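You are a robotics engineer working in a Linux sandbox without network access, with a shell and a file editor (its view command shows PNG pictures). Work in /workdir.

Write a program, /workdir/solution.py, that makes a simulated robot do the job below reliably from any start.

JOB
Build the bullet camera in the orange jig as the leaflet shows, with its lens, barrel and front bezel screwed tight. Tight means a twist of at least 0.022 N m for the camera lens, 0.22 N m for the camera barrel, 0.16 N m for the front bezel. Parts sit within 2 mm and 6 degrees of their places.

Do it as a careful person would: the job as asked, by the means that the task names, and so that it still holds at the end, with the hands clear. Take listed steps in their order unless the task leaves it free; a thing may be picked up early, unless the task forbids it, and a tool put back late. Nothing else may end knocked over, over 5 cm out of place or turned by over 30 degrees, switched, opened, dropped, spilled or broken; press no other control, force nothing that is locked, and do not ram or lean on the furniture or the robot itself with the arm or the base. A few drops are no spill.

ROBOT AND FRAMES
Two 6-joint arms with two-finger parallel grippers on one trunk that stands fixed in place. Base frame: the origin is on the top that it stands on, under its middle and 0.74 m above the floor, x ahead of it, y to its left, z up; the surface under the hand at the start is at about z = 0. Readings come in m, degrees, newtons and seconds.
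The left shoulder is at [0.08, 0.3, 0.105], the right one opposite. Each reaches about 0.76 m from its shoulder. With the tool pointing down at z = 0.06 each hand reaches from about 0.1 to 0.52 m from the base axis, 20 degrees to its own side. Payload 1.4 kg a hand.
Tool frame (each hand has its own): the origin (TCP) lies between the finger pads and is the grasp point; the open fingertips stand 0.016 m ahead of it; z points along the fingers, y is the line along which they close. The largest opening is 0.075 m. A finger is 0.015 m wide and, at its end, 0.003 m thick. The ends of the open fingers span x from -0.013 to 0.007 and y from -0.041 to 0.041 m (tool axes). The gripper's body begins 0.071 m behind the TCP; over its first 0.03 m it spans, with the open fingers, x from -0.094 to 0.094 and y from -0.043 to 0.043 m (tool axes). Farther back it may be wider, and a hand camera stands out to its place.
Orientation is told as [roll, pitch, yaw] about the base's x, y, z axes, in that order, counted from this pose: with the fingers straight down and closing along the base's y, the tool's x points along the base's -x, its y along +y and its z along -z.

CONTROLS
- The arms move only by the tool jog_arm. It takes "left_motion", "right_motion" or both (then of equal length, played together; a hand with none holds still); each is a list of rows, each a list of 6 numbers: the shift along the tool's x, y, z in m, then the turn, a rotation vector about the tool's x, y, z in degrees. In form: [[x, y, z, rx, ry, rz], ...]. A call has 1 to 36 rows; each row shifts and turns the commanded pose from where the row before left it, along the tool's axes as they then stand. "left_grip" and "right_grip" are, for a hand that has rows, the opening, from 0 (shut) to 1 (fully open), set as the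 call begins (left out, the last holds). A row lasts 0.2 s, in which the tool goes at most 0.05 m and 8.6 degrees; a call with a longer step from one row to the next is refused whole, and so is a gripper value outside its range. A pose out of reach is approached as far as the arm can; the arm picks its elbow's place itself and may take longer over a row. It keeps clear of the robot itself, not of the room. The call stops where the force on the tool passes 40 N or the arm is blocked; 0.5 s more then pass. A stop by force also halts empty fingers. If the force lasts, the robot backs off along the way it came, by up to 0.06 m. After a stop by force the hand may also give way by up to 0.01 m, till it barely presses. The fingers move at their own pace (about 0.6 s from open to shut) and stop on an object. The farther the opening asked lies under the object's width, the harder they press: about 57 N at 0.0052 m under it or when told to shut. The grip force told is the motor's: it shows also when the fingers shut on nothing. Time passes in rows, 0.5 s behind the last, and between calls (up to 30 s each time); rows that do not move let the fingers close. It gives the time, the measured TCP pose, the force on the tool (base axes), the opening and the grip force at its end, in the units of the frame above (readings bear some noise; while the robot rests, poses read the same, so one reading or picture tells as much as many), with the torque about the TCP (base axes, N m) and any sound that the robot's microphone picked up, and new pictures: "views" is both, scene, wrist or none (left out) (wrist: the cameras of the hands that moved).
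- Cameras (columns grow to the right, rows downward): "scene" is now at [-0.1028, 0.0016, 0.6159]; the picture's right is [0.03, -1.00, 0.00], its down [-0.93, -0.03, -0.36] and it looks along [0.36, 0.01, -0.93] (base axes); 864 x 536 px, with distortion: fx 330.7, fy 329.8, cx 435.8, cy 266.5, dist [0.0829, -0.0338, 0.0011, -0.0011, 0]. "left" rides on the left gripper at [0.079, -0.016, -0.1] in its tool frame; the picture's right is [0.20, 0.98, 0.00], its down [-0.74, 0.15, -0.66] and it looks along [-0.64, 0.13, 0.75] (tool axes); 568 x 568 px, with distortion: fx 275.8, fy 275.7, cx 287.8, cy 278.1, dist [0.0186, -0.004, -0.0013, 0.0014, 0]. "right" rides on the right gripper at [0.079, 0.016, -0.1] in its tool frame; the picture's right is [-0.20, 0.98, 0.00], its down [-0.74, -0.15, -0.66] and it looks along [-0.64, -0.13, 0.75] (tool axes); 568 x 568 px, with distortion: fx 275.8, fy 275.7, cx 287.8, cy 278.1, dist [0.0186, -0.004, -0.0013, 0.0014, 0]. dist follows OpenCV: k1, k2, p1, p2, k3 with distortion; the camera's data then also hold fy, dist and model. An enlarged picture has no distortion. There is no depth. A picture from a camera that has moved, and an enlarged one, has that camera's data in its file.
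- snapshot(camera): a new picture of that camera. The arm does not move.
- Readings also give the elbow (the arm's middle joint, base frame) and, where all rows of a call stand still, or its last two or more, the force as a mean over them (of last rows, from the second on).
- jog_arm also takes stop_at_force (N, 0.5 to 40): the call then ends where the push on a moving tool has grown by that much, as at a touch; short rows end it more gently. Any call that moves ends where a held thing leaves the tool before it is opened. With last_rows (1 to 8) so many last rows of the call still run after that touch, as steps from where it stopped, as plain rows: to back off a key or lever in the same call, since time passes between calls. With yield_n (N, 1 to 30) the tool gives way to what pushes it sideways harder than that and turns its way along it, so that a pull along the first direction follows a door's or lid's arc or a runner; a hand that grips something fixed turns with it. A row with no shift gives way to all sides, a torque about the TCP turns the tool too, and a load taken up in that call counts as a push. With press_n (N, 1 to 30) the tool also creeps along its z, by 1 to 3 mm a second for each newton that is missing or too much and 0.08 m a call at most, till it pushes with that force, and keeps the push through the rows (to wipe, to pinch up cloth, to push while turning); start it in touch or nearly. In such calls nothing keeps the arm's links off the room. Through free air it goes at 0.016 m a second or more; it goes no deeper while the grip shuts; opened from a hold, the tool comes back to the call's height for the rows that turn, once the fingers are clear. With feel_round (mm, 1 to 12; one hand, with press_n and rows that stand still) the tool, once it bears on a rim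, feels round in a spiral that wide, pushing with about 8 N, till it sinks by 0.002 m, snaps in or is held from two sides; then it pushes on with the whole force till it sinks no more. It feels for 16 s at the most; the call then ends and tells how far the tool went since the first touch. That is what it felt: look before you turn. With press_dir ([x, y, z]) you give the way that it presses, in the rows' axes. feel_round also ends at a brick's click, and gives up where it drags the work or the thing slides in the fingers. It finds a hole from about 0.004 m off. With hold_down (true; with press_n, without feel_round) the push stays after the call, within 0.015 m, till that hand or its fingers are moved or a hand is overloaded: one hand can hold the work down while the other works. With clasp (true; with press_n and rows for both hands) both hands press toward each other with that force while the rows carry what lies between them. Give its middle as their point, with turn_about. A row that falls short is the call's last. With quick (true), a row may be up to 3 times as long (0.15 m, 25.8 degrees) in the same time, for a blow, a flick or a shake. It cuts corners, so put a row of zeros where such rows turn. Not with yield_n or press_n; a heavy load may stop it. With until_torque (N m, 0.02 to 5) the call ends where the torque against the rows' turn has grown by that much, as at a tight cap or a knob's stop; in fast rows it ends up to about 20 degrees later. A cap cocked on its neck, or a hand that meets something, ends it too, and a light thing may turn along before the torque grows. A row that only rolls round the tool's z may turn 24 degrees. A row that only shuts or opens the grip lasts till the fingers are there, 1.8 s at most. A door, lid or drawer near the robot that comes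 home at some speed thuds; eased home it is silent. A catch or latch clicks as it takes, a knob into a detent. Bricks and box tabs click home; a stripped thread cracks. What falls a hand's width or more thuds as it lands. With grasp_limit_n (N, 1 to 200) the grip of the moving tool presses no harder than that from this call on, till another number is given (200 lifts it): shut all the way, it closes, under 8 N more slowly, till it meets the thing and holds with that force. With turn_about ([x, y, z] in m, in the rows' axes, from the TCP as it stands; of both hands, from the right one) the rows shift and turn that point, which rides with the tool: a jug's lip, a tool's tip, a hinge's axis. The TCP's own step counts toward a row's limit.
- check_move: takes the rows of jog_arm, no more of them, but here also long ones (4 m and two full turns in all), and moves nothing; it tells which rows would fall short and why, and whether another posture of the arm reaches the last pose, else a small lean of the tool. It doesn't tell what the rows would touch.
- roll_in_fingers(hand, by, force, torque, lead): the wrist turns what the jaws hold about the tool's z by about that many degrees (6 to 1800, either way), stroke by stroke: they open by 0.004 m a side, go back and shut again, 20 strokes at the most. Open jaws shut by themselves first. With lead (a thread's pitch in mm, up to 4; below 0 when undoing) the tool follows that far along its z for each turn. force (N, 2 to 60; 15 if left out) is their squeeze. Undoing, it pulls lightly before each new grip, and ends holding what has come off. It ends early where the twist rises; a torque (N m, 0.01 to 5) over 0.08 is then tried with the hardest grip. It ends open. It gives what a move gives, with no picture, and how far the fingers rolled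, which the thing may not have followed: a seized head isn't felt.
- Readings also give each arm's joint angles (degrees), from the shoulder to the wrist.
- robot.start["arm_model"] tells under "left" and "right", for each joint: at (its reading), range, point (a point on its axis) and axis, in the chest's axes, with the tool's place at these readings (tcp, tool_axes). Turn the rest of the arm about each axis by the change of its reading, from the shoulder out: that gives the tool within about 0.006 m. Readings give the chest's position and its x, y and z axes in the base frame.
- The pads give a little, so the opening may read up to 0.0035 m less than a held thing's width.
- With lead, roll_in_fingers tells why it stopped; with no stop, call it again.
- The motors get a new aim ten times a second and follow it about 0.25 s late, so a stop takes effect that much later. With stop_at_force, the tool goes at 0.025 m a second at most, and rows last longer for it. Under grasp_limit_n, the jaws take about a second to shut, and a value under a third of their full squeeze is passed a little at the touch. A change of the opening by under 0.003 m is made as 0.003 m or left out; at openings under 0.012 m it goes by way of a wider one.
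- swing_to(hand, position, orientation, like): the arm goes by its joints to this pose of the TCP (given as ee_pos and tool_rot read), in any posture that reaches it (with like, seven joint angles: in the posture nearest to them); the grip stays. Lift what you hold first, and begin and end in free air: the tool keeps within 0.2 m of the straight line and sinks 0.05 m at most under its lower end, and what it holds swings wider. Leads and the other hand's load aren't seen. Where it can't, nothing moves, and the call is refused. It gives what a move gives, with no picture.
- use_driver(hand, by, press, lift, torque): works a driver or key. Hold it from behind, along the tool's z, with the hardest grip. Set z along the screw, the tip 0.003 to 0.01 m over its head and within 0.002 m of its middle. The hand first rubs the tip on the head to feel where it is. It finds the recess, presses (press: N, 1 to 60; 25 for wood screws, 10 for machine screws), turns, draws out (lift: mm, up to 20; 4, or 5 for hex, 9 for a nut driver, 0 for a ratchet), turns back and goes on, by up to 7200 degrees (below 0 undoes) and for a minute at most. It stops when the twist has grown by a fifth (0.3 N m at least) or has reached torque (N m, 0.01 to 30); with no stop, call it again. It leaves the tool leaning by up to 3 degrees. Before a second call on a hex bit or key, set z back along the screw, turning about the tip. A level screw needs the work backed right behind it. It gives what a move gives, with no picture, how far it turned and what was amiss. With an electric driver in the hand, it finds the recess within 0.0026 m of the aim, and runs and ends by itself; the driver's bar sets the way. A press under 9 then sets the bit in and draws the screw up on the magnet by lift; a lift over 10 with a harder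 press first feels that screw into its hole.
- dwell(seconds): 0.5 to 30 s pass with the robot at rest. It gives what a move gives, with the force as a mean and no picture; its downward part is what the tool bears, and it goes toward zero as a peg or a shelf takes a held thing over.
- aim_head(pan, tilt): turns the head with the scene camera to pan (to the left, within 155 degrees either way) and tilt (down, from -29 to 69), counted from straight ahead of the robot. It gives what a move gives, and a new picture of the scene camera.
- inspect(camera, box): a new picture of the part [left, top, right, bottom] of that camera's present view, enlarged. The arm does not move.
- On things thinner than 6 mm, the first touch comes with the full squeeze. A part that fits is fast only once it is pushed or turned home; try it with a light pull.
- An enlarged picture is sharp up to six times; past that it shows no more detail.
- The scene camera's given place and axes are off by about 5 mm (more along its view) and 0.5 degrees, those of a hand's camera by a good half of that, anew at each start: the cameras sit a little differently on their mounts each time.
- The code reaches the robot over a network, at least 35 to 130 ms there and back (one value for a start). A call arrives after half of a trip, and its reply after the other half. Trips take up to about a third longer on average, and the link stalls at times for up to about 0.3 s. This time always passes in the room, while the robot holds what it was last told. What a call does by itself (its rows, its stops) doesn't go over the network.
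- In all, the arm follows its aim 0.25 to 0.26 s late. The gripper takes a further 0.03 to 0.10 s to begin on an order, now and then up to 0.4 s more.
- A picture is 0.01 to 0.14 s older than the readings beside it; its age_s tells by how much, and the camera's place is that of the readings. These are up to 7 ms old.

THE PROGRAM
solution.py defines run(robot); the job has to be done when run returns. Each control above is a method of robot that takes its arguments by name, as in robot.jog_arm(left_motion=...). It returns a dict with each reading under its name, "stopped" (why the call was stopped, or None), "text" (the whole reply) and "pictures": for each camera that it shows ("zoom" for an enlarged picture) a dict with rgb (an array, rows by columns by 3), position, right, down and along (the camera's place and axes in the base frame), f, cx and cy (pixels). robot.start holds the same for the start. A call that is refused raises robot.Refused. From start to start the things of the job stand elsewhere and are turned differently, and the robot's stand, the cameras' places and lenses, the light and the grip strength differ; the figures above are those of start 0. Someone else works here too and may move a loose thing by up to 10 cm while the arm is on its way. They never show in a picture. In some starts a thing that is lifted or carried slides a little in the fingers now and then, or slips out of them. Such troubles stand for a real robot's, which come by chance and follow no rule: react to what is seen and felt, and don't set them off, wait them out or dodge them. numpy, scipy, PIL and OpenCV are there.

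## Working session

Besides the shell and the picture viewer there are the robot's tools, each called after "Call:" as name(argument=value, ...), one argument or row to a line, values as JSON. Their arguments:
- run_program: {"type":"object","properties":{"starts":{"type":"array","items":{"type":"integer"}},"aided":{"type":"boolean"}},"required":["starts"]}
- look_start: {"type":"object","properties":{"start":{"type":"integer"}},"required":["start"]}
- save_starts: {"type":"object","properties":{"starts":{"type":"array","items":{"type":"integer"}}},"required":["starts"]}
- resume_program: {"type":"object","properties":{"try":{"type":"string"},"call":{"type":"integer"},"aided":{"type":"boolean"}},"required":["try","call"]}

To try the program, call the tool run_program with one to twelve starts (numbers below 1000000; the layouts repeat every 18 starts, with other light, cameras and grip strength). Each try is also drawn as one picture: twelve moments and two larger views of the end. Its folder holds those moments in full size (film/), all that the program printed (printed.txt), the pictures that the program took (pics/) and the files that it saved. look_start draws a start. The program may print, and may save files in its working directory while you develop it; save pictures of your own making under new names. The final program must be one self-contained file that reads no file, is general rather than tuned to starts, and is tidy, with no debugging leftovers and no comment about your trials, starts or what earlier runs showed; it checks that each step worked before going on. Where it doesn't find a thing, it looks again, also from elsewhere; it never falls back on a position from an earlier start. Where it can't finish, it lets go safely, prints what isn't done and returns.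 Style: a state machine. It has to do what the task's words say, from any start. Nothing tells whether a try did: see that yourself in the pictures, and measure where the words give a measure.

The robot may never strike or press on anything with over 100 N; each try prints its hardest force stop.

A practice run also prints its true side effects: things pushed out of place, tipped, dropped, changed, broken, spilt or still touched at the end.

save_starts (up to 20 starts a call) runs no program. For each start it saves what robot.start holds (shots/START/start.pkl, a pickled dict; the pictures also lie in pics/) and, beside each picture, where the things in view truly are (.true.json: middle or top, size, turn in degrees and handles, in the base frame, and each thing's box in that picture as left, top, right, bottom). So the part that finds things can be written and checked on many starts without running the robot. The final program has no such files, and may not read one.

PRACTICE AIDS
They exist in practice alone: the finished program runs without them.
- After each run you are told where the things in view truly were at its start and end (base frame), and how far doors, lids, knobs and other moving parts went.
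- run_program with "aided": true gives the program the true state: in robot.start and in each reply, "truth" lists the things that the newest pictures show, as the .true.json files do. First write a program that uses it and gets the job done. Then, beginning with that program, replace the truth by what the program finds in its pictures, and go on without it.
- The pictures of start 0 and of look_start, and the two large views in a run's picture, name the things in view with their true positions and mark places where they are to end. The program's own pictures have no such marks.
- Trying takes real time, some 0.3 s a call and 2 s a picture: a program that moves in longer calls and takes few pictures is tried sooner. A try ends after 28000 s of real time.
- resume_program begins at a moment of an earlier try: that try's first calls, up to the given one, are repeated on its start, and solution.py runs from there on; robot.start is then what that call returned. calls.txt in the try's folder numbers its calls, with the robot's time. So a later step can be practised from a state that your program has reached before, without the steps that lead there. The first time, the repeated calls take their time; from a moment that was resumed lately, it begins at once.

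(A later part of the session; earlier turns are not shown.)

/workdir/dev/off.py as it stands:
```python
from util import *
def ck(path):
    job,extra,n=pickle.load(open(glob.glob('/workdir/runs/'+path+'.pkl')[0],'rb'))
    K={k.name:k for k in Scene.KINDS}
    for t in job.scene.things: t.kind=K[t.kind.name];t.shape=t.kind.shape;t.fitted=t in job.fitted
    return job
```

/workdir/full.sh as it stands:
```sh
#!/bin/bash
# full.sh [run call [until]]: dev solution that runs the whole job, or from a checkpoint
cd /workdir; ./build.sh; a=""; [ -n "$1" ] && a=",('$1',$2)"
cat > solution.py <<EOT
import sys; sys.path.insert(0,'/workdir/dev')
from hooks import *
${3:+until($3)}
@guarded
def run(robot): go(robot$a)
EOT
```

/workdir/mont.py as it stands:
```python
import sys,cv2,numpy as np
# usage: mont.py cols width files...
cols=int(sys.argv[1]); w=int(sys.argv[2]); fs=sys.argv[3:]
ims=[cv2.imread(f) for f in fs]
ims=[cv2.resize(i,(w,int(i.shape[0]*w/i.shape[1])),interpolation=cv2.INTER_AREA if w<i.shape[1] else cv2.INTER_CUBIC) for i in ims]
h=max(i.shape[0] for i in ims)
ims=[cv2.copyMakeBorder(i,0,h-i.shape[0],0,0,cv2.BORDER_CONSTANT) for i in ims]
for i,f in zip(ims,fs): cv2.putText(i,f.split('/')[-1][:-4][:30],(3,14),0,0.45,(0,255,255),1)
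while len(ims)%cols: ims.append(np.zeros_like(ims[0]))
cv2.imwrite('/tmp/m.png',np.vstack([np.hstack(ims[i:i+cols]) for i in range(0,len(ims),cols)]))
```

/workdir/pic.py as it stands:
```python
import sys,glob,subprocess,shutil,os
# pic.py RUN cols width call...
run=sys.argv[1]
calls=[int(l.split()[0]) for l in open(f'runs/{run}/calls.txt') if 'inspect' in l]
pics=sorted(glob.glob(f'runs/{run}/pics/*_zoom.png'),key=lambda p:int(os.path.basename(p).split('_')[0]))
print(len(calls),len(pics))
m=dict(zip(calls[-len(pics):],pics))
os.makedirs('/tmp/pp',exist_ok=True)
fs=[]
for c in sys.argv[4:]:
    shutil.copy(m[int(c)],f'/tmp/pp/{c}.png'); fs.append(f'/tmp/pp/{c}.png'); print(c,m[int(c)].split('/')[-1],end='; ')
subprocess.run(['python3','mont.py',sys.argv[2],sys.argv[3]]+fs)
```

View /tmp/m.png

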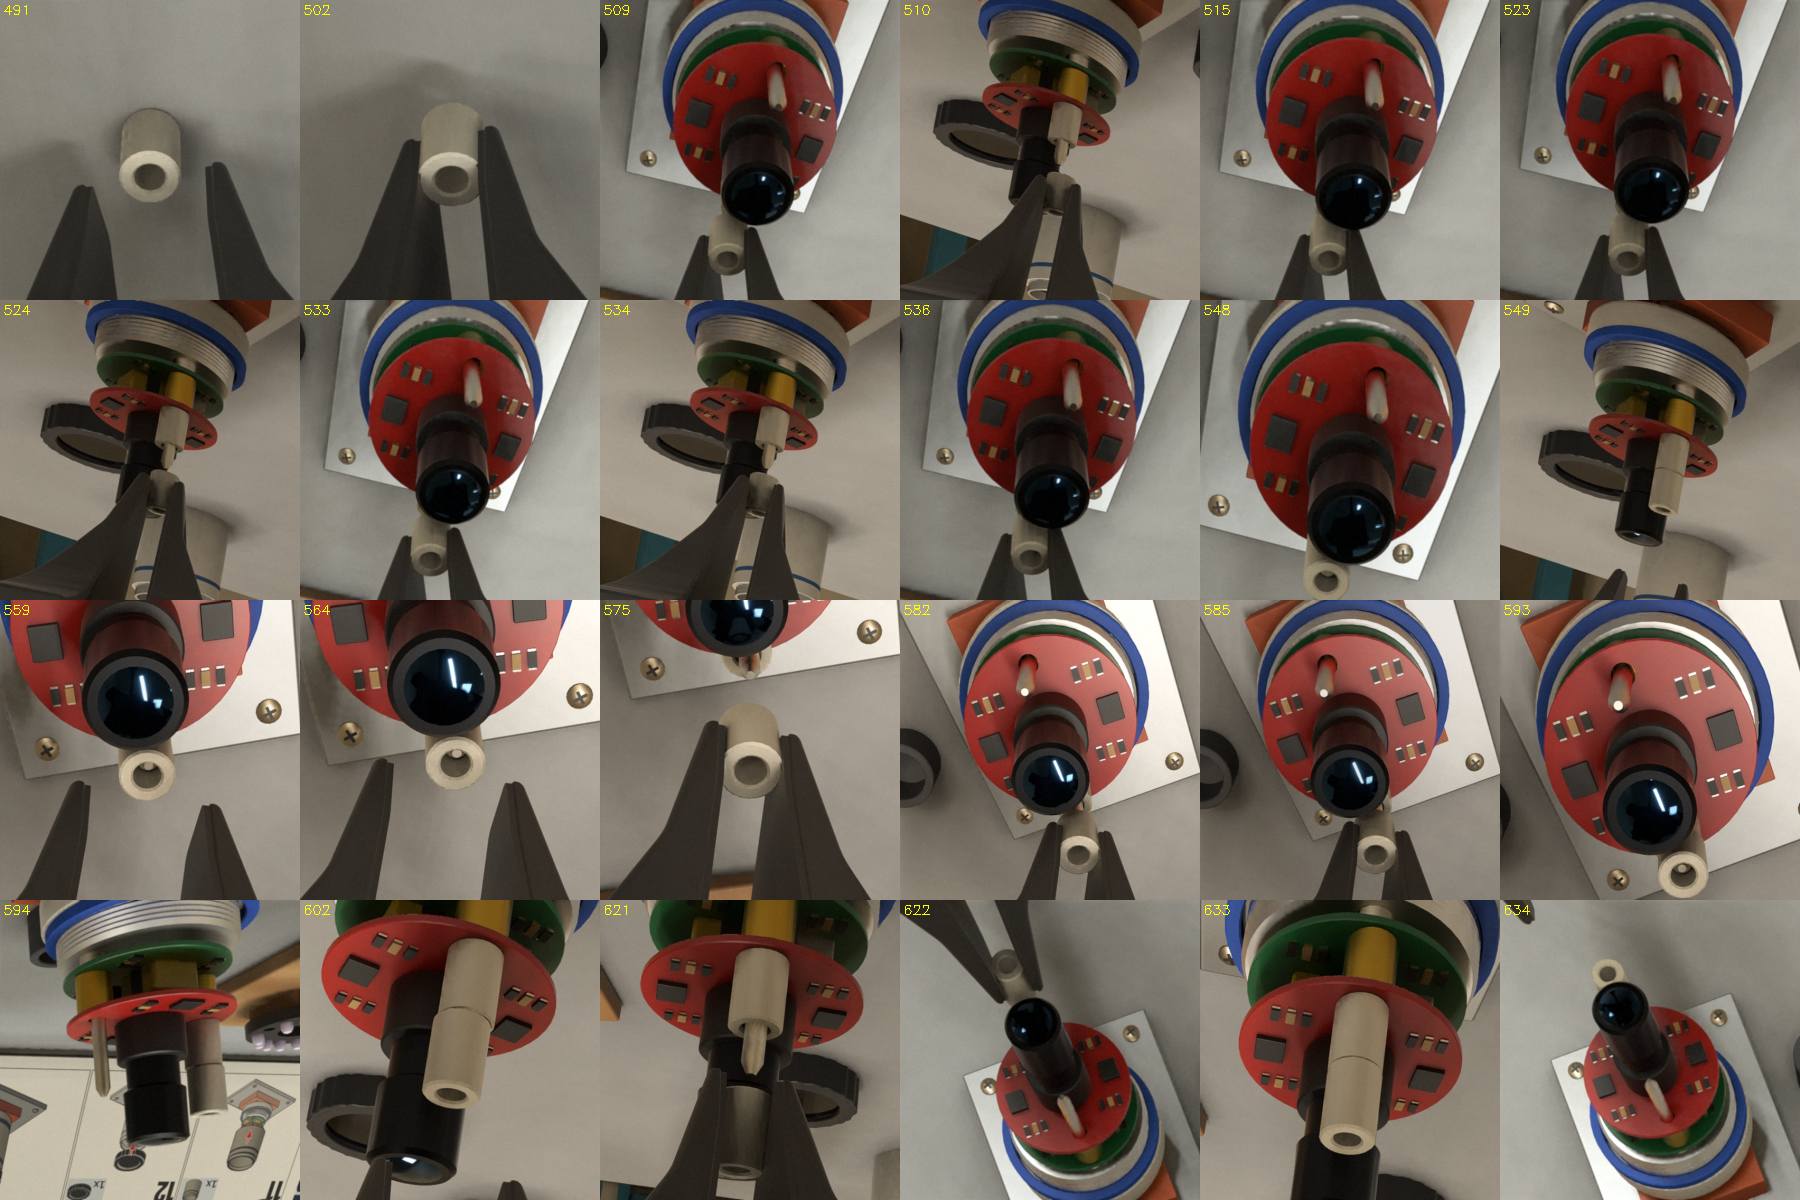

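```bash
cd /workdir; awk '$1>425 && $1<492 {printf "%s:%s(%s) ",$1,substr($4,1,3),$2}' runs/057_start103/calls.txt; c=$(awk '$1>425 && $1<487 && /inspect/ {printf "%s ",$1}' runs/057_start103/calls.txt); python3 pic.py 057_start103 5 380 $c >/dev/null
```

```text
426:che(731.6) 427:jog(736.8) 428:jog(738.0) 429:ins(738.2) 430:che(738.4) 431:jog(739.8) 432:ins(739.9) 433:jog(740.8) 434:jog(742.0) 435:jog(743.2) 436:jog(744.4) 437:jog(745.6) 438:jog(746.9) 439:jog(747.9) 440:jog(748.9) 441:jog(750.5) 442:jog(752.4) 443:ins(752.5) 444:che(752.8) 445:jog(756.4) 446:ins(756.5) 447:jog(758.2) 448:che(760.6) 449:jog(768.4) 450:ins(768.5) 451:ins(769.0) 452:jog(770.1) 453:jog(771.2) 454:jog(772.2) 455:jog(773.2) 456:ins(773.3) 457:jog(774.7) 458:jog(775.9) 459:jog(777.2) 460:jog(778.4) 461:jog(779.6) 462:jog(780.8) 463:jog(783.2) 464:ins(783.4) 465:ins(783.6) 466:che(786.3) 467:jog(794.2) 468:jog(795.2) 469:jog(796.2) 470:jog(797.4) 471:che(827.5) 472:jog(829.5) 473:ins(829.7) 474:ins(829.8) 475:ins(830.1) 476:ins(830.5) 477:ins(830.6) 478:ins(830.9) 479:ins(831.2) 480:ins(831.5) 481:jog(832.7) 482:jog(835.5) 483:che(843.5) 484:jog(847.1) 485:jog(848.1) 486:ins(848.2) 487:che(848.4) 488:jog(849.8) 489:jog(850.9) 490:jog(851.9) 491:ins(852.0) 
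```

View /tmp/m.png

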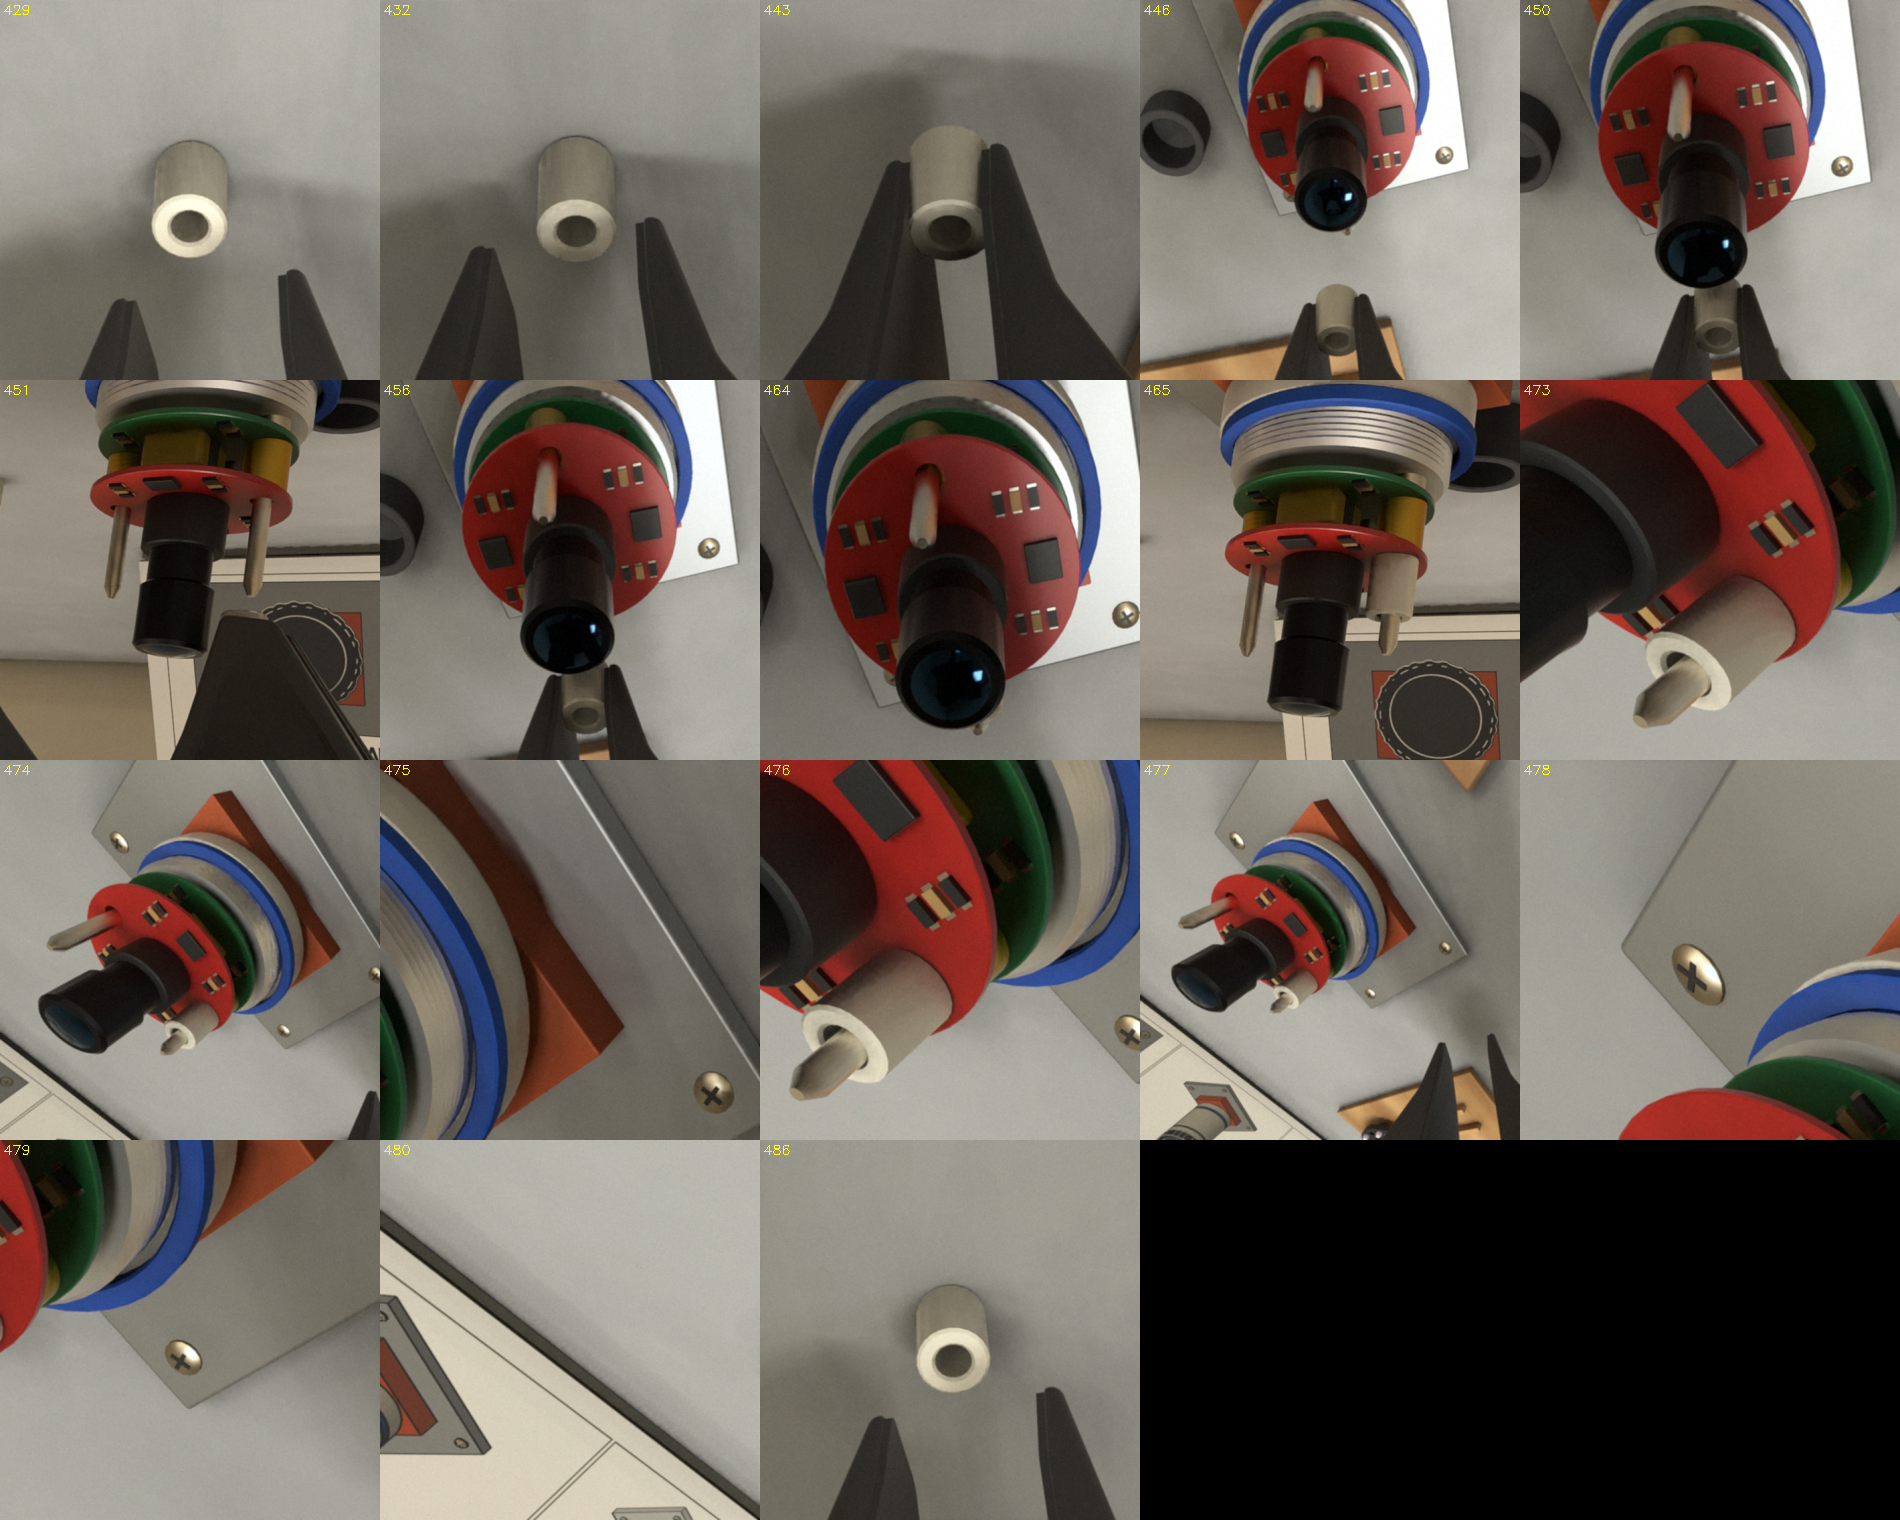

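```bash
cd /workdir; python3 pic.py 057_start103 7 260 981 982 983 984 1109 1110 1116 1134 1135 1139 1142 1159 1160 1177 1188 1191 1192 1193 1194 1198 1199 1202 1207 1212 1217 1222 1227 1232 >/dev/null
```

```text
(no output)
```

View /tmp/m.png

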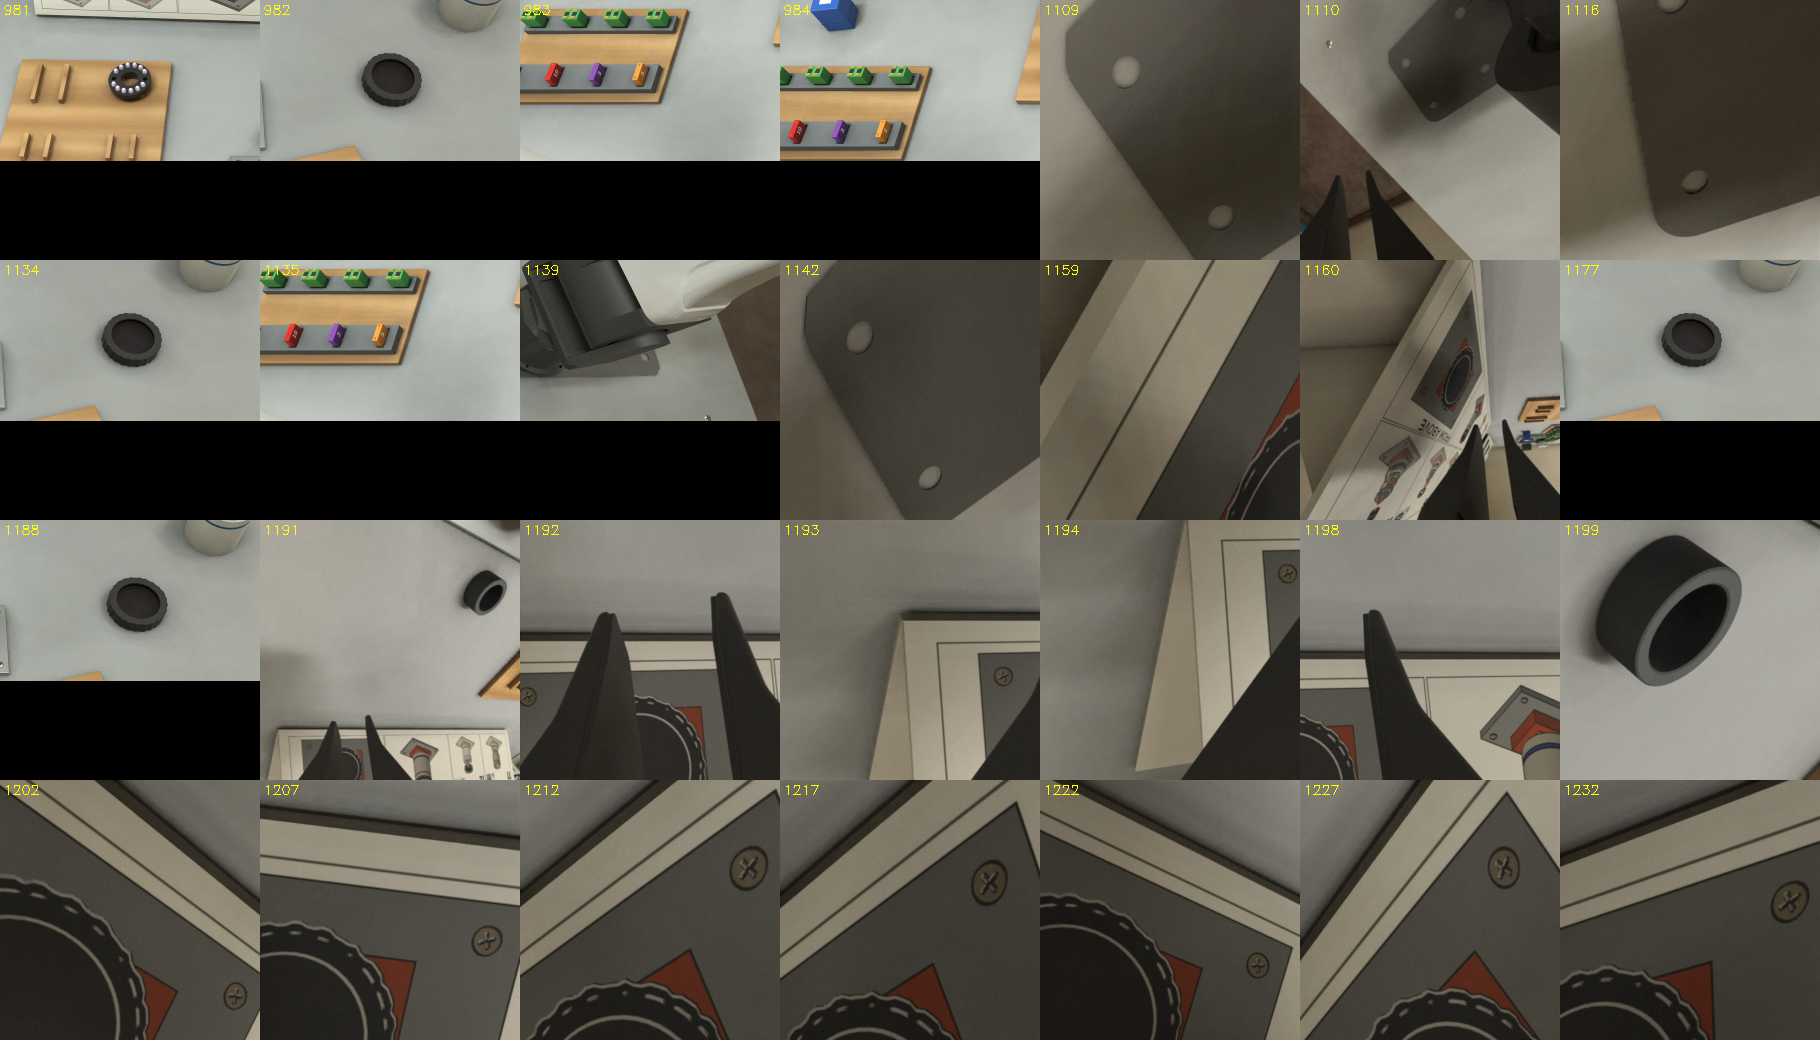

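```bash
cd /workdir; cat dev/hooks.py; cat lg.sh sm.sh v.sh; ./full.sh
```

```text
"""dev only: logging by wrapping the program's methods"""
from util import *
import builtins,traceback
cv2.setNumThreads(1)
G=type('G',(),dict(n=0,pic=0,f=None,scene=None,truth={},t0=time.time(),last=None,save=True))
def L(*a):
    if G.f is None: G.f=open('log.txt','w');os.makedirs('fit',exist_ok=True)
    print('[%d]'%G.n,*a,file=G.f,flush=True)
def P(T): return '%s t%.1f y%.1f'%(T[:3,3].round(1),tilt_of(T)/DEG,yaw_of(T)/DEG)
def wrapm(cls,name):
    def deco(f):
        old=getattr(cls,name);setattr(cls,name,lambda *a,**k:f(old,*a,**k))
    return deco
@wrapm(Link,'__call__')
def _(old,s,control,**k):
    r=old(s,control,**k);G.n+=1
    if control=='jog_arm':
        h='left' if 'left_motion' in k else 'right'
        ex=[l for l in r['text'].split('\n') if l and not l.startswith(('left_','right_','chest','head','t:')) and 'allow' not in l]
        L(' jog',h[0],len(k[h+'_motion']),{a:(round(b,2) if isinstance(b,float) else b) for a,b in k.items() if 'motion' not in a} or '','F',r[h+'_ft_force'],r[h+'_wrist_torque'],'w%.1f'%(r[h+'_width']*1e3),r[h+'_grip_force'],'t',r['t'],r['stopped'] or '',ex or '')
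    if control=='check_move' and 'every row' not in r['text']: L(' CHECK',r['text'][:260])
    if 'truth' in r and control!='check_move':
        G.truth={}
        for t in r['truth']: G.truth.setdefault(t['name'],[]).append(t)
    return r
def TR(name): return ' | '.join('%s t%s y%s'%((np.array(t['centre'])*1e3).round(0),t['tilt'],t['yaw']) for t in G.truth.get(name,[]))
@wrapm(Scene,'_measure')
def _(old,s,view,shape,predict,others,*a):
    fit,noise=old(s,view,shape,predict,others,*a);g=predict();G.last=(fit,s.belief.surprise(g,fit.pose,noise),(apply(fit.pose,shape.middle)-apply(g.pose,shape.middle))[0],others)
    return fit,noise
def save(view,shape,pose,name,others=()):
    G.pic+=1
    if G.save:
        with open('fits.pkl','ab') as f: pickle.dump((G.pic,name,view.focal,view.centre,pose,view.pose,(lambda P:P[~view.clear(apply(pose,P),others)])(view.outline(shape,pose)[0])),f)
        im=draw(view,[(shape,pose)],1,True,others);cv2.imwrite('fit/%03d_%s.jpg'%(G.pic,name.replace(' ','_')),im)
    return '#%d'%G.pic
@wrapm(Scene,'sight')
def _(old,s,camera,view,thing,*a,**k):
    G.last=None;r=old(s,camera,view,thing,*a,**k)
    if G.last:
        f,sur,d,o=G.last;L('  see',camera.name[0],thing.kind.name,'ok' if r else 'NO','s%.2f v%.2f m%.1f'%(f.score,f.share_seen,sur),d.round(1),P(thing.pose),save(view,thing.shape,f.pose,thing.kind.name,o))
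    return r
@wrapm(Scene,'look_at_fingers')
def _(old,s,hand):
    r=old(s,hand);f,sur,d,o=G.last;L('  fingers',hand.side,r,'s%.2f m%.1f'%(f.score,sur),d.round(1));return r
@wrapm(main,'identify')
def _(old,view,kind,place,solids):
    r=old(view,kind,place,solids);L('  id',kind.name,place.round(0),'%.2f'%r[0],(P(r[1])+' '+save(view,kind.shape,inv(view.pose)@r[1],'id_'+kind.name,solids)) if r[0] else '');return r
def say(*a):
    L('SAY',*a)
    if not a[0].endswith(('in place.','is tight.')): builtins.print(a[0][:110])
main.print=say
def checkpoint(job,name,**extra):
    link=job.scene.link;r=link.robot;link.robot=None;link.readings.pop('pictures',None)
    pickle.dump((job,extra,G.n),open(name+'.pkl','wb'));link.robot=r;L('CHECKPOINT',name)
def restore(path,robot):
    job,extra,G.n=pickle.load(open(path,'rb'));job.scene.link.robot=robot;job.scene.link.readings.update(robot.start)
    K={k.name:k for k in Scene.KINDS}
    for t in job.scene.things: t.kind=K[t.kind.name];t.shape=t.kind.shape;t.fitted=t in job.fitted
    return job,extra
@wrapm(Hand,'settle')
def _(old,s,pose,*a,**k):
    G.target=pose;G.errs=[polar(s,pose)]
    try: return old(s,pose,*a,**k)
    finally: L(' settled',*G.errs);G.target=None
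G.target=None
def polar(h,pose): return (turn(Z,-h.joints[0])[:3,:3]@h.error(pose)).round(1)
@wrapm(Hand,'_jog')
def _(old,s,*a,**k):
    r=old(s,*a,**k)
    if G.target is not None: G.errs+=[polar(s,G.target),'%.2f'%(s.lag[0]/DEG)]
    return r
@wrapm(Planner,'move')
def _(old,s,part,start,goal,*a,**k):
    t=time.time();m=old(s,part,start,goal,*a,**k)
    L('plan',part.kind.name,'%.1f %.1fs'%(m.cost if m else np.inf,time.time()-t),m and(m.hand.side,'aside' if m.aside else '','lean %.0f'%(180-tilt_of(m.grasp)/DEG),*[str((m.hand.joints_for(T@m.grasp)/DEG).round()) for T in(start,m.goal)]));return m
def snap(j,cam,pts,name,m=6):
    pts=np.atleast_2d(pts);v=cam.look(np.vstack([pts+m*w for w in(X,-X,Y,-Y)]));G.pic+=1
    cv2.imwrite('fit/%03d_%s.jpg'%(G.pic,name),(255*(np.clip(v.image[...,::-1],0,255)/255)**.7).astype(np.uint8));L('snap',name,'#%d'%G.pic)
def guarded(f):
    def run(robot):
        try: f(robot)
        except Exception as e: L('EXC',repr(e),[(f.name,f.lineno) for f in traceback.extract_tb(e.__traceback__) if f.name not in('_','<lambda>')]);builtins.print('EXC',repr(e))
    return run
@wrapm(Planner,'routes')
def _(old,s,hand,goal,solids,*a,**k):
    t=time.time()
    for p in old(s,hand,goal,solids,*a,**k):
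        t=time.time()-t;r=s.clearance(hand,p,solids)
        if t>1.5 or r.min()<min(r[0],r[-1],18)-1: L(' route',hand.side,'%.1fs'%t,r[0].round(),r.min().round(),r[-1].round())
        yield p;t=time.time()

STATES='begin calibrate choose search approach grasp lift set_aside carry insert let_go centre_ring check seated reach_for_thread run_down tighten recover finish'.split()
def _st(name):
    old=getattr(Job,name)
    def f(s):
        if name in('choose','carry','insert','reach_for_thread','recover','grasp','check'):
            os.makedirs('ck',exist_ok=True);link=s.scene.link;r=link.robot;link.robot=None;link.readings.pop('pictures',None)
            pickle.dump((s,name,G.n),open('ck/%d.pkl'%G.n,'wb'));link.robot=r
        p=s.part;extra=''
        if name in('seated',): extra=P(inv(s.goal(s.step.seat))@p.pose)
        L('==',name,len(s.fitted),p and p.kind.name,s.hand.side[0],'%.0fs'%(time.time()-G.t0),extra,TR(p.kind.name) if p and G.truth else '')
        return old(s)
    setattr(Job,name,f)
for n in STATES:
    if hasattr(Job,n): _st(n)
@wrapm(Job,'lower')
def _(old,s,tool,*a,**k):
    G.low=[];G.lowtool=tool;r=old(s,tool,*a,**k);L(' lower %.1f'%r,'errs',np.round(G.low,1));G.low=None;return r
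G.low=None
@wrapm(Hand,'glide')
def _(old,s,*p,**k):
    r=old(s,*p,**k)
    if G.low is not None: G.low.append(s.error(p[-1])[2])
    return r
def go(robot,ck=None):
    if not ck: j=Job(robot)
    else:
        j,name=restore(sorted(glob.glob('/workdir/runs/%s*/ck/%s.pkl'%ck),key=len)[0],robot)
        for t in j.scene.things: t.unknown.belief=j.scene.belief
        Job.begin=getattr(Job,name)
    for c in [j.scene.head.camera]+[h.camera for h in j.scene.hands]: c.lens={k:v for k,v in c.lens.items() if k!='rgb'}
    j.run()
def until(n):
    old=Job.choose
    Job.choose=lambda s: None if len(s.fitted)>=n else old(s)
def drops(robot,p=0.35):
    """practice: lets go of some parts on the way, to exercise the recovery"""
    rng=np.random.default_rng(int(abs(sum(robot.start['left_ee_pos'])+3*sum(robot.start['right_ee_pos']))*1e5))
    todo={i for i in range(13) if rng.random()<p};L('DROPS',sorted(todo));G.drop=None
    @wrapm(Job,'carry')
    def _(old,s):
        if len(s.fitted) in todo: todo.remove(len(s.fitted));G.drop=s.hand
        try: return old(s)
        finally: G.drop=None
    @wrapm(Hand,'_jog')
    def _(old,s,aims,**k):
        if G.drop is not s or len(aims)<8: return old(s,aims,**k)
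        G.drop=None;n=min(int(rng.integers(2,6)),len(aims)-5);old(s,aims[:n]);L('DROP',s.load.kind.name,s.load.pose[:3,3].round())
        old(s,aims[n:n+2],**{s.side+'_grip':min(1,(s.opening+8)/75)});s.aim=s.read_pose
        return 'practice drop'
def miss_first(offset,n=1):
    """practice: aims the first n insertions off by this much (tool axes)"""
    G.miss=n
    @wrapm(Job,'holding')
    def _(old,s,goal):
        T=old(s,goal)
        return shift(T[:3,:3]@np.array(offset,float)*[1,1,0])@T if G.miss>0 else T
    @wrapm(Job,'lower')
    def _(old,s,tool):
        e=[]
        og=Hand.glide
        def gl(h,*p,**k):
            r=og(h,*p,**k);e.append((tool[:3,:3].T@(h.error(tool)*[1,1,0]))[:2]);return r
        Hand.glide=gl
        try: r=old(s,tool)
        finally: Hand.glide=og
        L(' lateral',np.round(e,1).tolist(),'w%.1f'%s.hand.opening)
        if s.hand.load: G.miss-=1
        return r
def window(offsets):
    def ins(s):
        hand,part,step=s.hand,s.part,s.step
        s.look_at_work();hand.settle(s.holding(s.goal(step.entry+1.5)),0.8);s.scene.look(hand.camera,*s.guides,part,least=0.35)
        for o in offsets:
            R=hand.pose[:3,:3];off=shift(R@np.array([*o,0.])*[1,1,0])
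            hand.settle(off@s.holding(s.goal(step.entry+1.5)),0.3);snap(s,hand.camera,part.middle,'a',20);a=TR('lens hood')
            T=s.holding(s.goal(step.entry-2));hand.glide(off@T,pace=1.8,rest=1);e=(R.T@hand.error(T)).round(1)
            T=s.holding(s.goal(step.entry-5.5));hand.glide(off@T,pace=1.8,rest=1);e2=(R.T@hand.error(T)).round(1)
            snap(s,hand.camera,part.middle,'b',20);L('WIN',o,e,e2,a,'->',TR('lens hood'),TR('camera lens'))
            hand.glide(off@s.holding(s.goal(step.entry+3)),pace=3,rest=1)
    Job.insert=ins
def sinktest():
    def ins(s):
        rng=np.random.default_rng(1);l,r=s.scene.hands
        Tl=s.holding(s.goal(s.step.entry+14))
        for hand,T in (l,Tl),(r,shift([220,-150,110])@turn(Z,.5)@turn(Y,np.pi)),(r,shift([430,-100,110])@turn(Z,.2)@turn(Y,np.pi-.3)):
            if hand is r: s.pilot.travel(r,T)
            for share in (0,0.5,0.8):
                E=[]
                for i in range(4):
                    hand.glide(shift(rng.normal(0,2,3))@lift(9)@T,rest=1)
                    P0=lift(7 if share else 0)@T
                    hand.settle(shift(rng.normal(0,.4,3))@P0,0.8);hand.settle(P0)
                    for a in (4.7,2.3,0) if share else ():
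                        hand.glide(lift(a)@T,pace=1.8,rest=1);hand.trim(share)
                    for a in (-3,-6): hand.glide(lift(a)@T,pace=1.8,rest=1);E.append(polar(hand,lift(a)@T))
                E=np.array(E);L('SINK',hand.side,share,np.sqrt((E**2).mean(0)).round(2),abs(E).max(0))
    Job.insert=ins
#!/bin/bash
# lg.sh [run] [width]: log of the last (or given) run; plain jogs are left out unless ALL=1
d=/workdir/runs/$1; [ -n "$1" -a -d "$d" ] || d=$(ls -d /workdir/runs/$1* | tail -1); cat $d/log.txt | sed "s/'grasp_limit_n'/lim/; s/'left_grip'/g/; s/'right_grip'/g/; s/  */ /g; s/\[ /[/g; s/ \]/]/g; s/\['stop.*//" | awk -v all=$ALL '/^\[[0-9]*\] jog [lr] [0-9]* F/ && !/stop|reach/ && !all {p=$0; next} /^\[[0-9]*\] z / && p {sub(/.* F /,"F ",p); sub(/ t .*/,"",p); $0=$0" "p} {print; p=""}' | cut -c1-${2:-200}
#!/bin/bash
# sm.sh run: anomalies in each log
for d in $(ls -dv /workdir/runs/$1*); do echo "## $(basename $d) $(grep '==' $d/log.txt | tail -1 | cut -c1-50)"; grep "Setback\|CHECK\|set aside\|EXC\|Not done\|stopped in.*\(left the\|force\|block\)\|reach,\|sound\|thud" $d/log.txt | sed "s/  */ /g; s/F \[.*\] w/w/; s/\['stop.*//" | cut -c1-${2:-150} | head -${3:-12}; done
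#!/bin/bash
# v.sh run width n1 n2 ... : montage of fit pictures
d=/workdir/runs/$1; [ -n "$1" -a -d "$d" ] || d=$(ls -d /workdir/runs/$1* | tail -1); w=$2; shift; shift; rm -f /tmp/m.png; fs=""
for n in "$@"; do fs="$fs $(ls $d/fit/$(printf %03d $n)_*)"; done
python3 /workdir/mont.py $((1800/w < $# ? 1800/w : $#)) $w $fs
```

Call:
run_program(
  starts=[103],
)

```text
start 103: the program ran to its end; ended at 1411 s after 835 calls; force stops 0; side effects: none; picture: runs/058_start103/film.png
truly, at the start (base frame, m): tail cap middle [0.172, 0.071, 0.039], turned 177.0 degrees; sealing ring middle [0.41, 0.233, 0.018], turned -91.0 degrees; power board middle [0.324, 0.147, 0.021], turned -91.0 degrees; sensor board middle [0.393, 0.059, 0.007], turned 98.0 degrees; diode ring middle [0.408, 0.145, 0.019], turned -91.0 degrees; lens hood middle [0.342, -0.01, 0.009], turned -118.0 degrees; brass spacer middle [0.55, -0.307, 0.006], turned -164.0 degrees; nylon spacer middle [0.4, -0.167, 0.007], turned 18.0 degrees; brass spacer middle [0.366, -0.142, 0.006], turned -79.0 degrees; nylon spacer middle [0.338, 0.065, 0.007], turned 17.0 degrees; camera lens middle [0.187, -0.189, 0.011], turned -170.0 degrees; camera barrel middle [0.415, -0.309, 0.033], turned 107.0 degrees; front bezel middle [0.318, -0.211, 0.007], turned -70.0 degrees; ribbed parts board middle [0.367, 0.19, 0.008], turned -91.0 degrees; output plug middle [0.31, 0.392, 0.019], turned -90.0 degrees; output plug middle [0.31, 0.434, 0.019], turned -90.0 degrees
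truly, at the end (base frame, m): tail cap middle [0.278, -0.02, 0.049], turned 88.0 degrees; sealing ring middle [0.278, -0.02, 0.035], turned -51.0 degrees; power board middle [0.278, -0.019, 0.054], turned -92.0 degrees; sensor board middle [0.278, -0.02, 0.069], turned 87.0 degrees; diode ring middle [0.278, -0.02, 0.081], turned -92.0 degrees; camera barrel middle [0.278, -0.02, 0.069], turned 153.0 degrees; front bezel middle [0.278, -0.02, 0.102], turned 53.0 degrees; pink fuse middle [0.246, 0.518, 0.017], turned -90.0 degrees; power unit chassis middle [0.313, 0.7, 0.011], turned -90.0 degrees; red fuse middle [0.246, 0.476, 0.017], turned -90.0 degrees; output plug middle [0.31, 0.518, 0.019], turned -90.0 degrees; purple fuse middle [0.246, 0.434, 0.017], turned -90.0 degrees; output plug middle [0.31, 0.476, 0.019], turned -90.0 degrees; fuse stand middle [0.278, 0.455, 0.008], turned -90.0 degrees; output plug middle [0.31, 0.434, 0.019], turned -90.0 degrees; orange fuse middle [0.246, 0.392, 0.017], turned -90.0 degrees
The camera lens was set aside.
Setback: the lens hood has moved.
The camera is built.
```

```bash
cd /workdir; cat dev/util.py; cat /tmp/p.py; ./lg.sh 058_start103 170 | grep -v "jog\|settled" | awk '/== choose 7/,/== choose 8/' | head -50;  ./lg.sh 058_start103 170 | grep -v "jog\|settled" | awk '/== choose 10/,/== lift 10/' | head -30
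```

```text
import sys,json,glob,pickle,os,time; sys.path.insert(0,'/workdir/dev')
from main import *
import main
np.set_printoptions(precision=2,suppress=True,linewidth=200)
def loadpic(path):
    d=json.load(open(path[:-4]+'.json'));d['rgb']=cv2.imread(path)[...,::-1].copy();return d
def campose(d):
    T=shift(np.array(d['position'])*1e3);T[:3,:3]=Rotation.from_matrix(np.array([d['right'],d['down'],d['along']]).T).as_matrix();return T
def load(path):
    d=loadpic(path);return View(d,campose(d))
def draw(v,items,scale=1,crop=False,others=()):
    im=cv2.resize((255*(np.clip(v.image[...,::-1],0,255)/255)**.7).astype(np.uint8),None,fx=scale,fy=scale,interpolation=cv2.INTER_CUBIC)
    for M,T in items:
        P,uv,n,_=v.outline(M,T)
        if not len(P): continue
        ok=v.clear(apply(T,P),others);w=max(1.5,.2*v.focal/T[2,3]);d,st=[a[:,4] for a in v._edges_across(uv,n,4,w)]
        for p,g,o in zip(uv,(abs(d)<w*.8)&(st>.2),ok): cv2.circle(im,tuple(int(x) for x in np.clip((p+.5)*scale-.5,-1e4,1e4)*16),16,(255,128,0) if not o else(0,255,0) if g else(0,0,255),-1,cv2.LINE_AA,4)
    if crop:
        c=(uv.min(0)+uv.max(0))/2*scale;s=min(1500,int((uv.max(0)-uv.min(0)).max()*scale*1.3)+10);im=cv2.getRectSubPix(im,(s,s),tuple(c))
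    return im
def montage(ims,cols,w,out='/tmp/m.png',labels=None):
    ims=[cv2.resize(i,(w,int(i.shape[0]*w/i.shape[1])),interpolation=cv2.INTER_AREA if w<i.shape[1] else cv2.INTER_CUBIC) for i in ims];h=max(i.shape[0] for i in ims)
    ims=[cv2.copyMakeBorder(i,0,h-i.shape[0],0,0,cv2.BORDER_CONSTANT) for i in ims]
    for i,l in zip(ims,labels or []): cv2.putText(i,l,(3,14),0,0.45,(0,0,0),3);cv2.putText(i,l,(3,14),0,0.45,(0,255,255),1)
    while len(ims)%cols: ims.append(np.zeros_like(ims[0]))
    cv2.imwrite(out,np.vstack([np.hstack(ims[i:i+cols]) for i in range(0,len(ims),cols)]))
U=np.array([1,1,1,DEG,DEG,DEG])
def fits_of(run):
    d=sorted(glob.glob('/workdir/runs/%s*'%run))[-1];J=[(f,json.load(open(f))) for f in sorted(glob.glob(d+'/pics/*zoom.json'))];f=open(d+'/fits.pkl','rb');R={}
    while 1:
        try: n,name,fo,ce,pose,cam,hid=pickle.load(f)
        except EOFError: return R
        c=sorted((norm(np.array(j['position'])*1e3-cam[:3,3]),p) for p,j in J if abs(j['f']-fo)<.01 and abs(j['cx']-ce[0])<.01 and abs(j['cy']-ce[1])<.01)
        if c: R[n]=(c[0][1][:-5]+'.png',pose,name,cam)
import sys; sys.path.insert(0,'/workdir/dev')
from off import *
def first(run):
    for l in open('/workdir/runs/%s/log.txt'%run):
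        if '== approach' in l: return ck(run+'/ck/'+l[1:l.index(']')])
if __name__=='__main__':
  for r in sys.argv[1:]:
    j=first(r);s=j.scene
    for h in s.hands: h.troubles=[]
    out=[];t0=time.time();n=0
    for k in BRASS,NYLON:
        a,b=[t for t in s.things if t.kind is k]
        if norm(a.middle-b.middle)<20 or not b.found: b.put(shift({'040_start4':[140,-319,0]}.get(r,[400,-500,0])),spread(1,1,1,1))
    for t in j.loose: s.rest(t)
    while len(j.fitted)<13:
        st=j.step;j.choose();p=j.part;t1=time.time()
        m=j.plan() if n<4 else None
        t=p.kind.name.replace('camera ','')[:6]+' '+('%s%.0f/%.0f'%(m.hand.side[0],m.cost,180-tilt_of(m.grasp)/DEG) if m else 'NONE%s'%p.middle.round())
        if m and m.aside: out.append(t+' ASIDE%s t%d %.0fs'%(m.goal[:2,3].round(),tilt_of(m.goal)/DEG+.5,time.time()-t1));p.put(m.goal,spread(1,1,1,1));n+=1;continue
        out.append(t);n=0
        p.put(m.goal@lift(st.seat-st.release) if m else j.goal(st.seat),spread(1,1,1,1));j.fitted.append(p)
    print(r,'%.0fs'%(time.time()-t0),'  '.join(out),flush=True)
[444] == choose 7 camera lens r 1071s 
[444] == approach 7 nylon spacer r 1071s 
[444] plan nylon spacer 5.5 14.9s ('right', '', 'lean 7', '[51. 52. 53. 70. -0. 22.]', '[55. 24. 81. 68. -5. -31.]')
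[448] see r nylon spacer ok s0.84 v1.00 m1.3 [-0.4 1.2 -0.3] [345.4 67.4 0.5] t0.4 y-0.0 #177
[449] == grasp 7 nylon spacer r 1104s 
[451] see r nylon spacer ok s0.77 v1.00 m3.4 [1.2 0.1 -2.] [345.4 67.9 0.] t0.0 y-0.0 #178
[456] lower 1.0 errs [-0.6 -0.8 0.7 1.]
[458] == lift 7 nylon spacer r 1117s 
[460] see r nylon spacer ok s0.73 v0.68 m0.7 [-0.1 0.4 -1.4] [345.8 68.3 22.7] t0.1 y0.2 #179
[460] == carry 7 nylon spacer r 1121s 
[463] see r sensor board ok s0.68 v0.68 m1.1 [0.5 0.1 0.1] [285.3 -18.2 63.] t0.1 y86.4 #180
[463] see r nylon spacer ok s0.82 v0.68 m0.6 [-0.1 0.1 -0.6] [286.5 -1.6 115.5] t0.4 y57.0 #181
[466] == insert 7 nylon spacer r 1141s 
[467] see r sensor board ok s0.71 v0.70 m2.1 [-0.7 -0.2 0.] [285.3 -18.2 63.] t0.1 y86.3 #182
[467] see r nylon spacer ok s0.83 v0.53 m0.3 [-0. 0.1 -0.8] [285.9 -2.1 91.4] t0.4 y57.0 #183
[468] see l sensor board ok s0.69 v0.79 m1.8 [2. -0.2 1.] [285.4 -18.2 62.9] t0.1 y86.3 #184
[468] see l nylon spacer ok s0.67 v0.68 m1.2 [1. 1.1 -4.2] [285.9 -2.3 91.8] t0.5 y57.0 #185
[470] see r sensor board ok s0.73 v0.69 m2.8 [0.8 0.2 0.] [285.4 -18.2 62.9] t0.1 y86.3 #186
[470] see r nylon spacer ok s0.77 v0.52 m0.3 [-0. 0. -0.4] [286.7 -1.2 89.7] t0.4 y57.1 #187
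[477] lower 0.1 errs [0.2 0.5 1. 1.1 0.1]
[477] == let_go 7 nylon spacer r 1166s 
[478] == check 7 nylon spacer r 1168s 
[480] see r sensor board ok s0.73 v0.68 m0.6 [0.5 -0.4 0.5] [285.1 -18.2 62.9] t0.1 y86.3 #188
[481] see l sensor board ok s0.72 v0.75 m0.4 [-0. -0. 0.4] [285.1 -18.3 62.9] t0.1 y86.3 #189
[481] see l nylon spacer ok s0.82 v0.88 m0.8 [1. 0.7 -3.9] [286. -1.3 64.5] t0.8 y57.2 #190
[481] == seated 7 nylon spacer r 1174s [0.1 -0.1 -0.2] t0.7 y150.5 
[481] SAY The nylon spacer is in place.
[481] == choose 8 nylon spacer r 1174s 
[567] == choose 10 diode ring l 1370s 
[567] == approach 10 lens hood r 1370s 
[567] plan lens hood 2.7 2.6s ('right', '', 'lean 0', '[44. 42. 71. 67. -1. 13.]', '[45. 22. 83. 75. -2. 64.]')
[573] see r lens hood ok s0.98 v0.32 m0.6 [1. -0. -1.5] [349.3 -7.1 0.7] t0.4 y0.0 #225
[574] == grasp 10 lens hood r 1387s 
[576] SAY Setback: the lens hood has moved.
[576] == recover 10 lens hood r 1390s 
[578] == choose 10 lens hood r 1395s 
[578] == approach 10 lens hood r 1395s 
[578] plan lens hood 3.4 1.9s ('left', '', 'lean 0', '[-46. 46. 63. 71. -2. -20.]', '[-62. 22. 82. 76. -1. 105.]')
[584] see l lens hood ok s0.91 v1.00 m1.2 [0.3 1. -0.2] [350.4 -6.9 0.5] t0.9 y0.0 #226
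[585] == grasp 10 lens hood l 1411s 
[587] see l lens hood ok s0.90 v1.00 m1.6 [-0.5 0.2 -1.] [350.4 -7.2 0.1] t0.1 y0.0 #227
[593] lower 0.8 errs [-1. -0.3 0.2 0.4 0.8]
[594] == lift 10 lens hood l 1423s 
```

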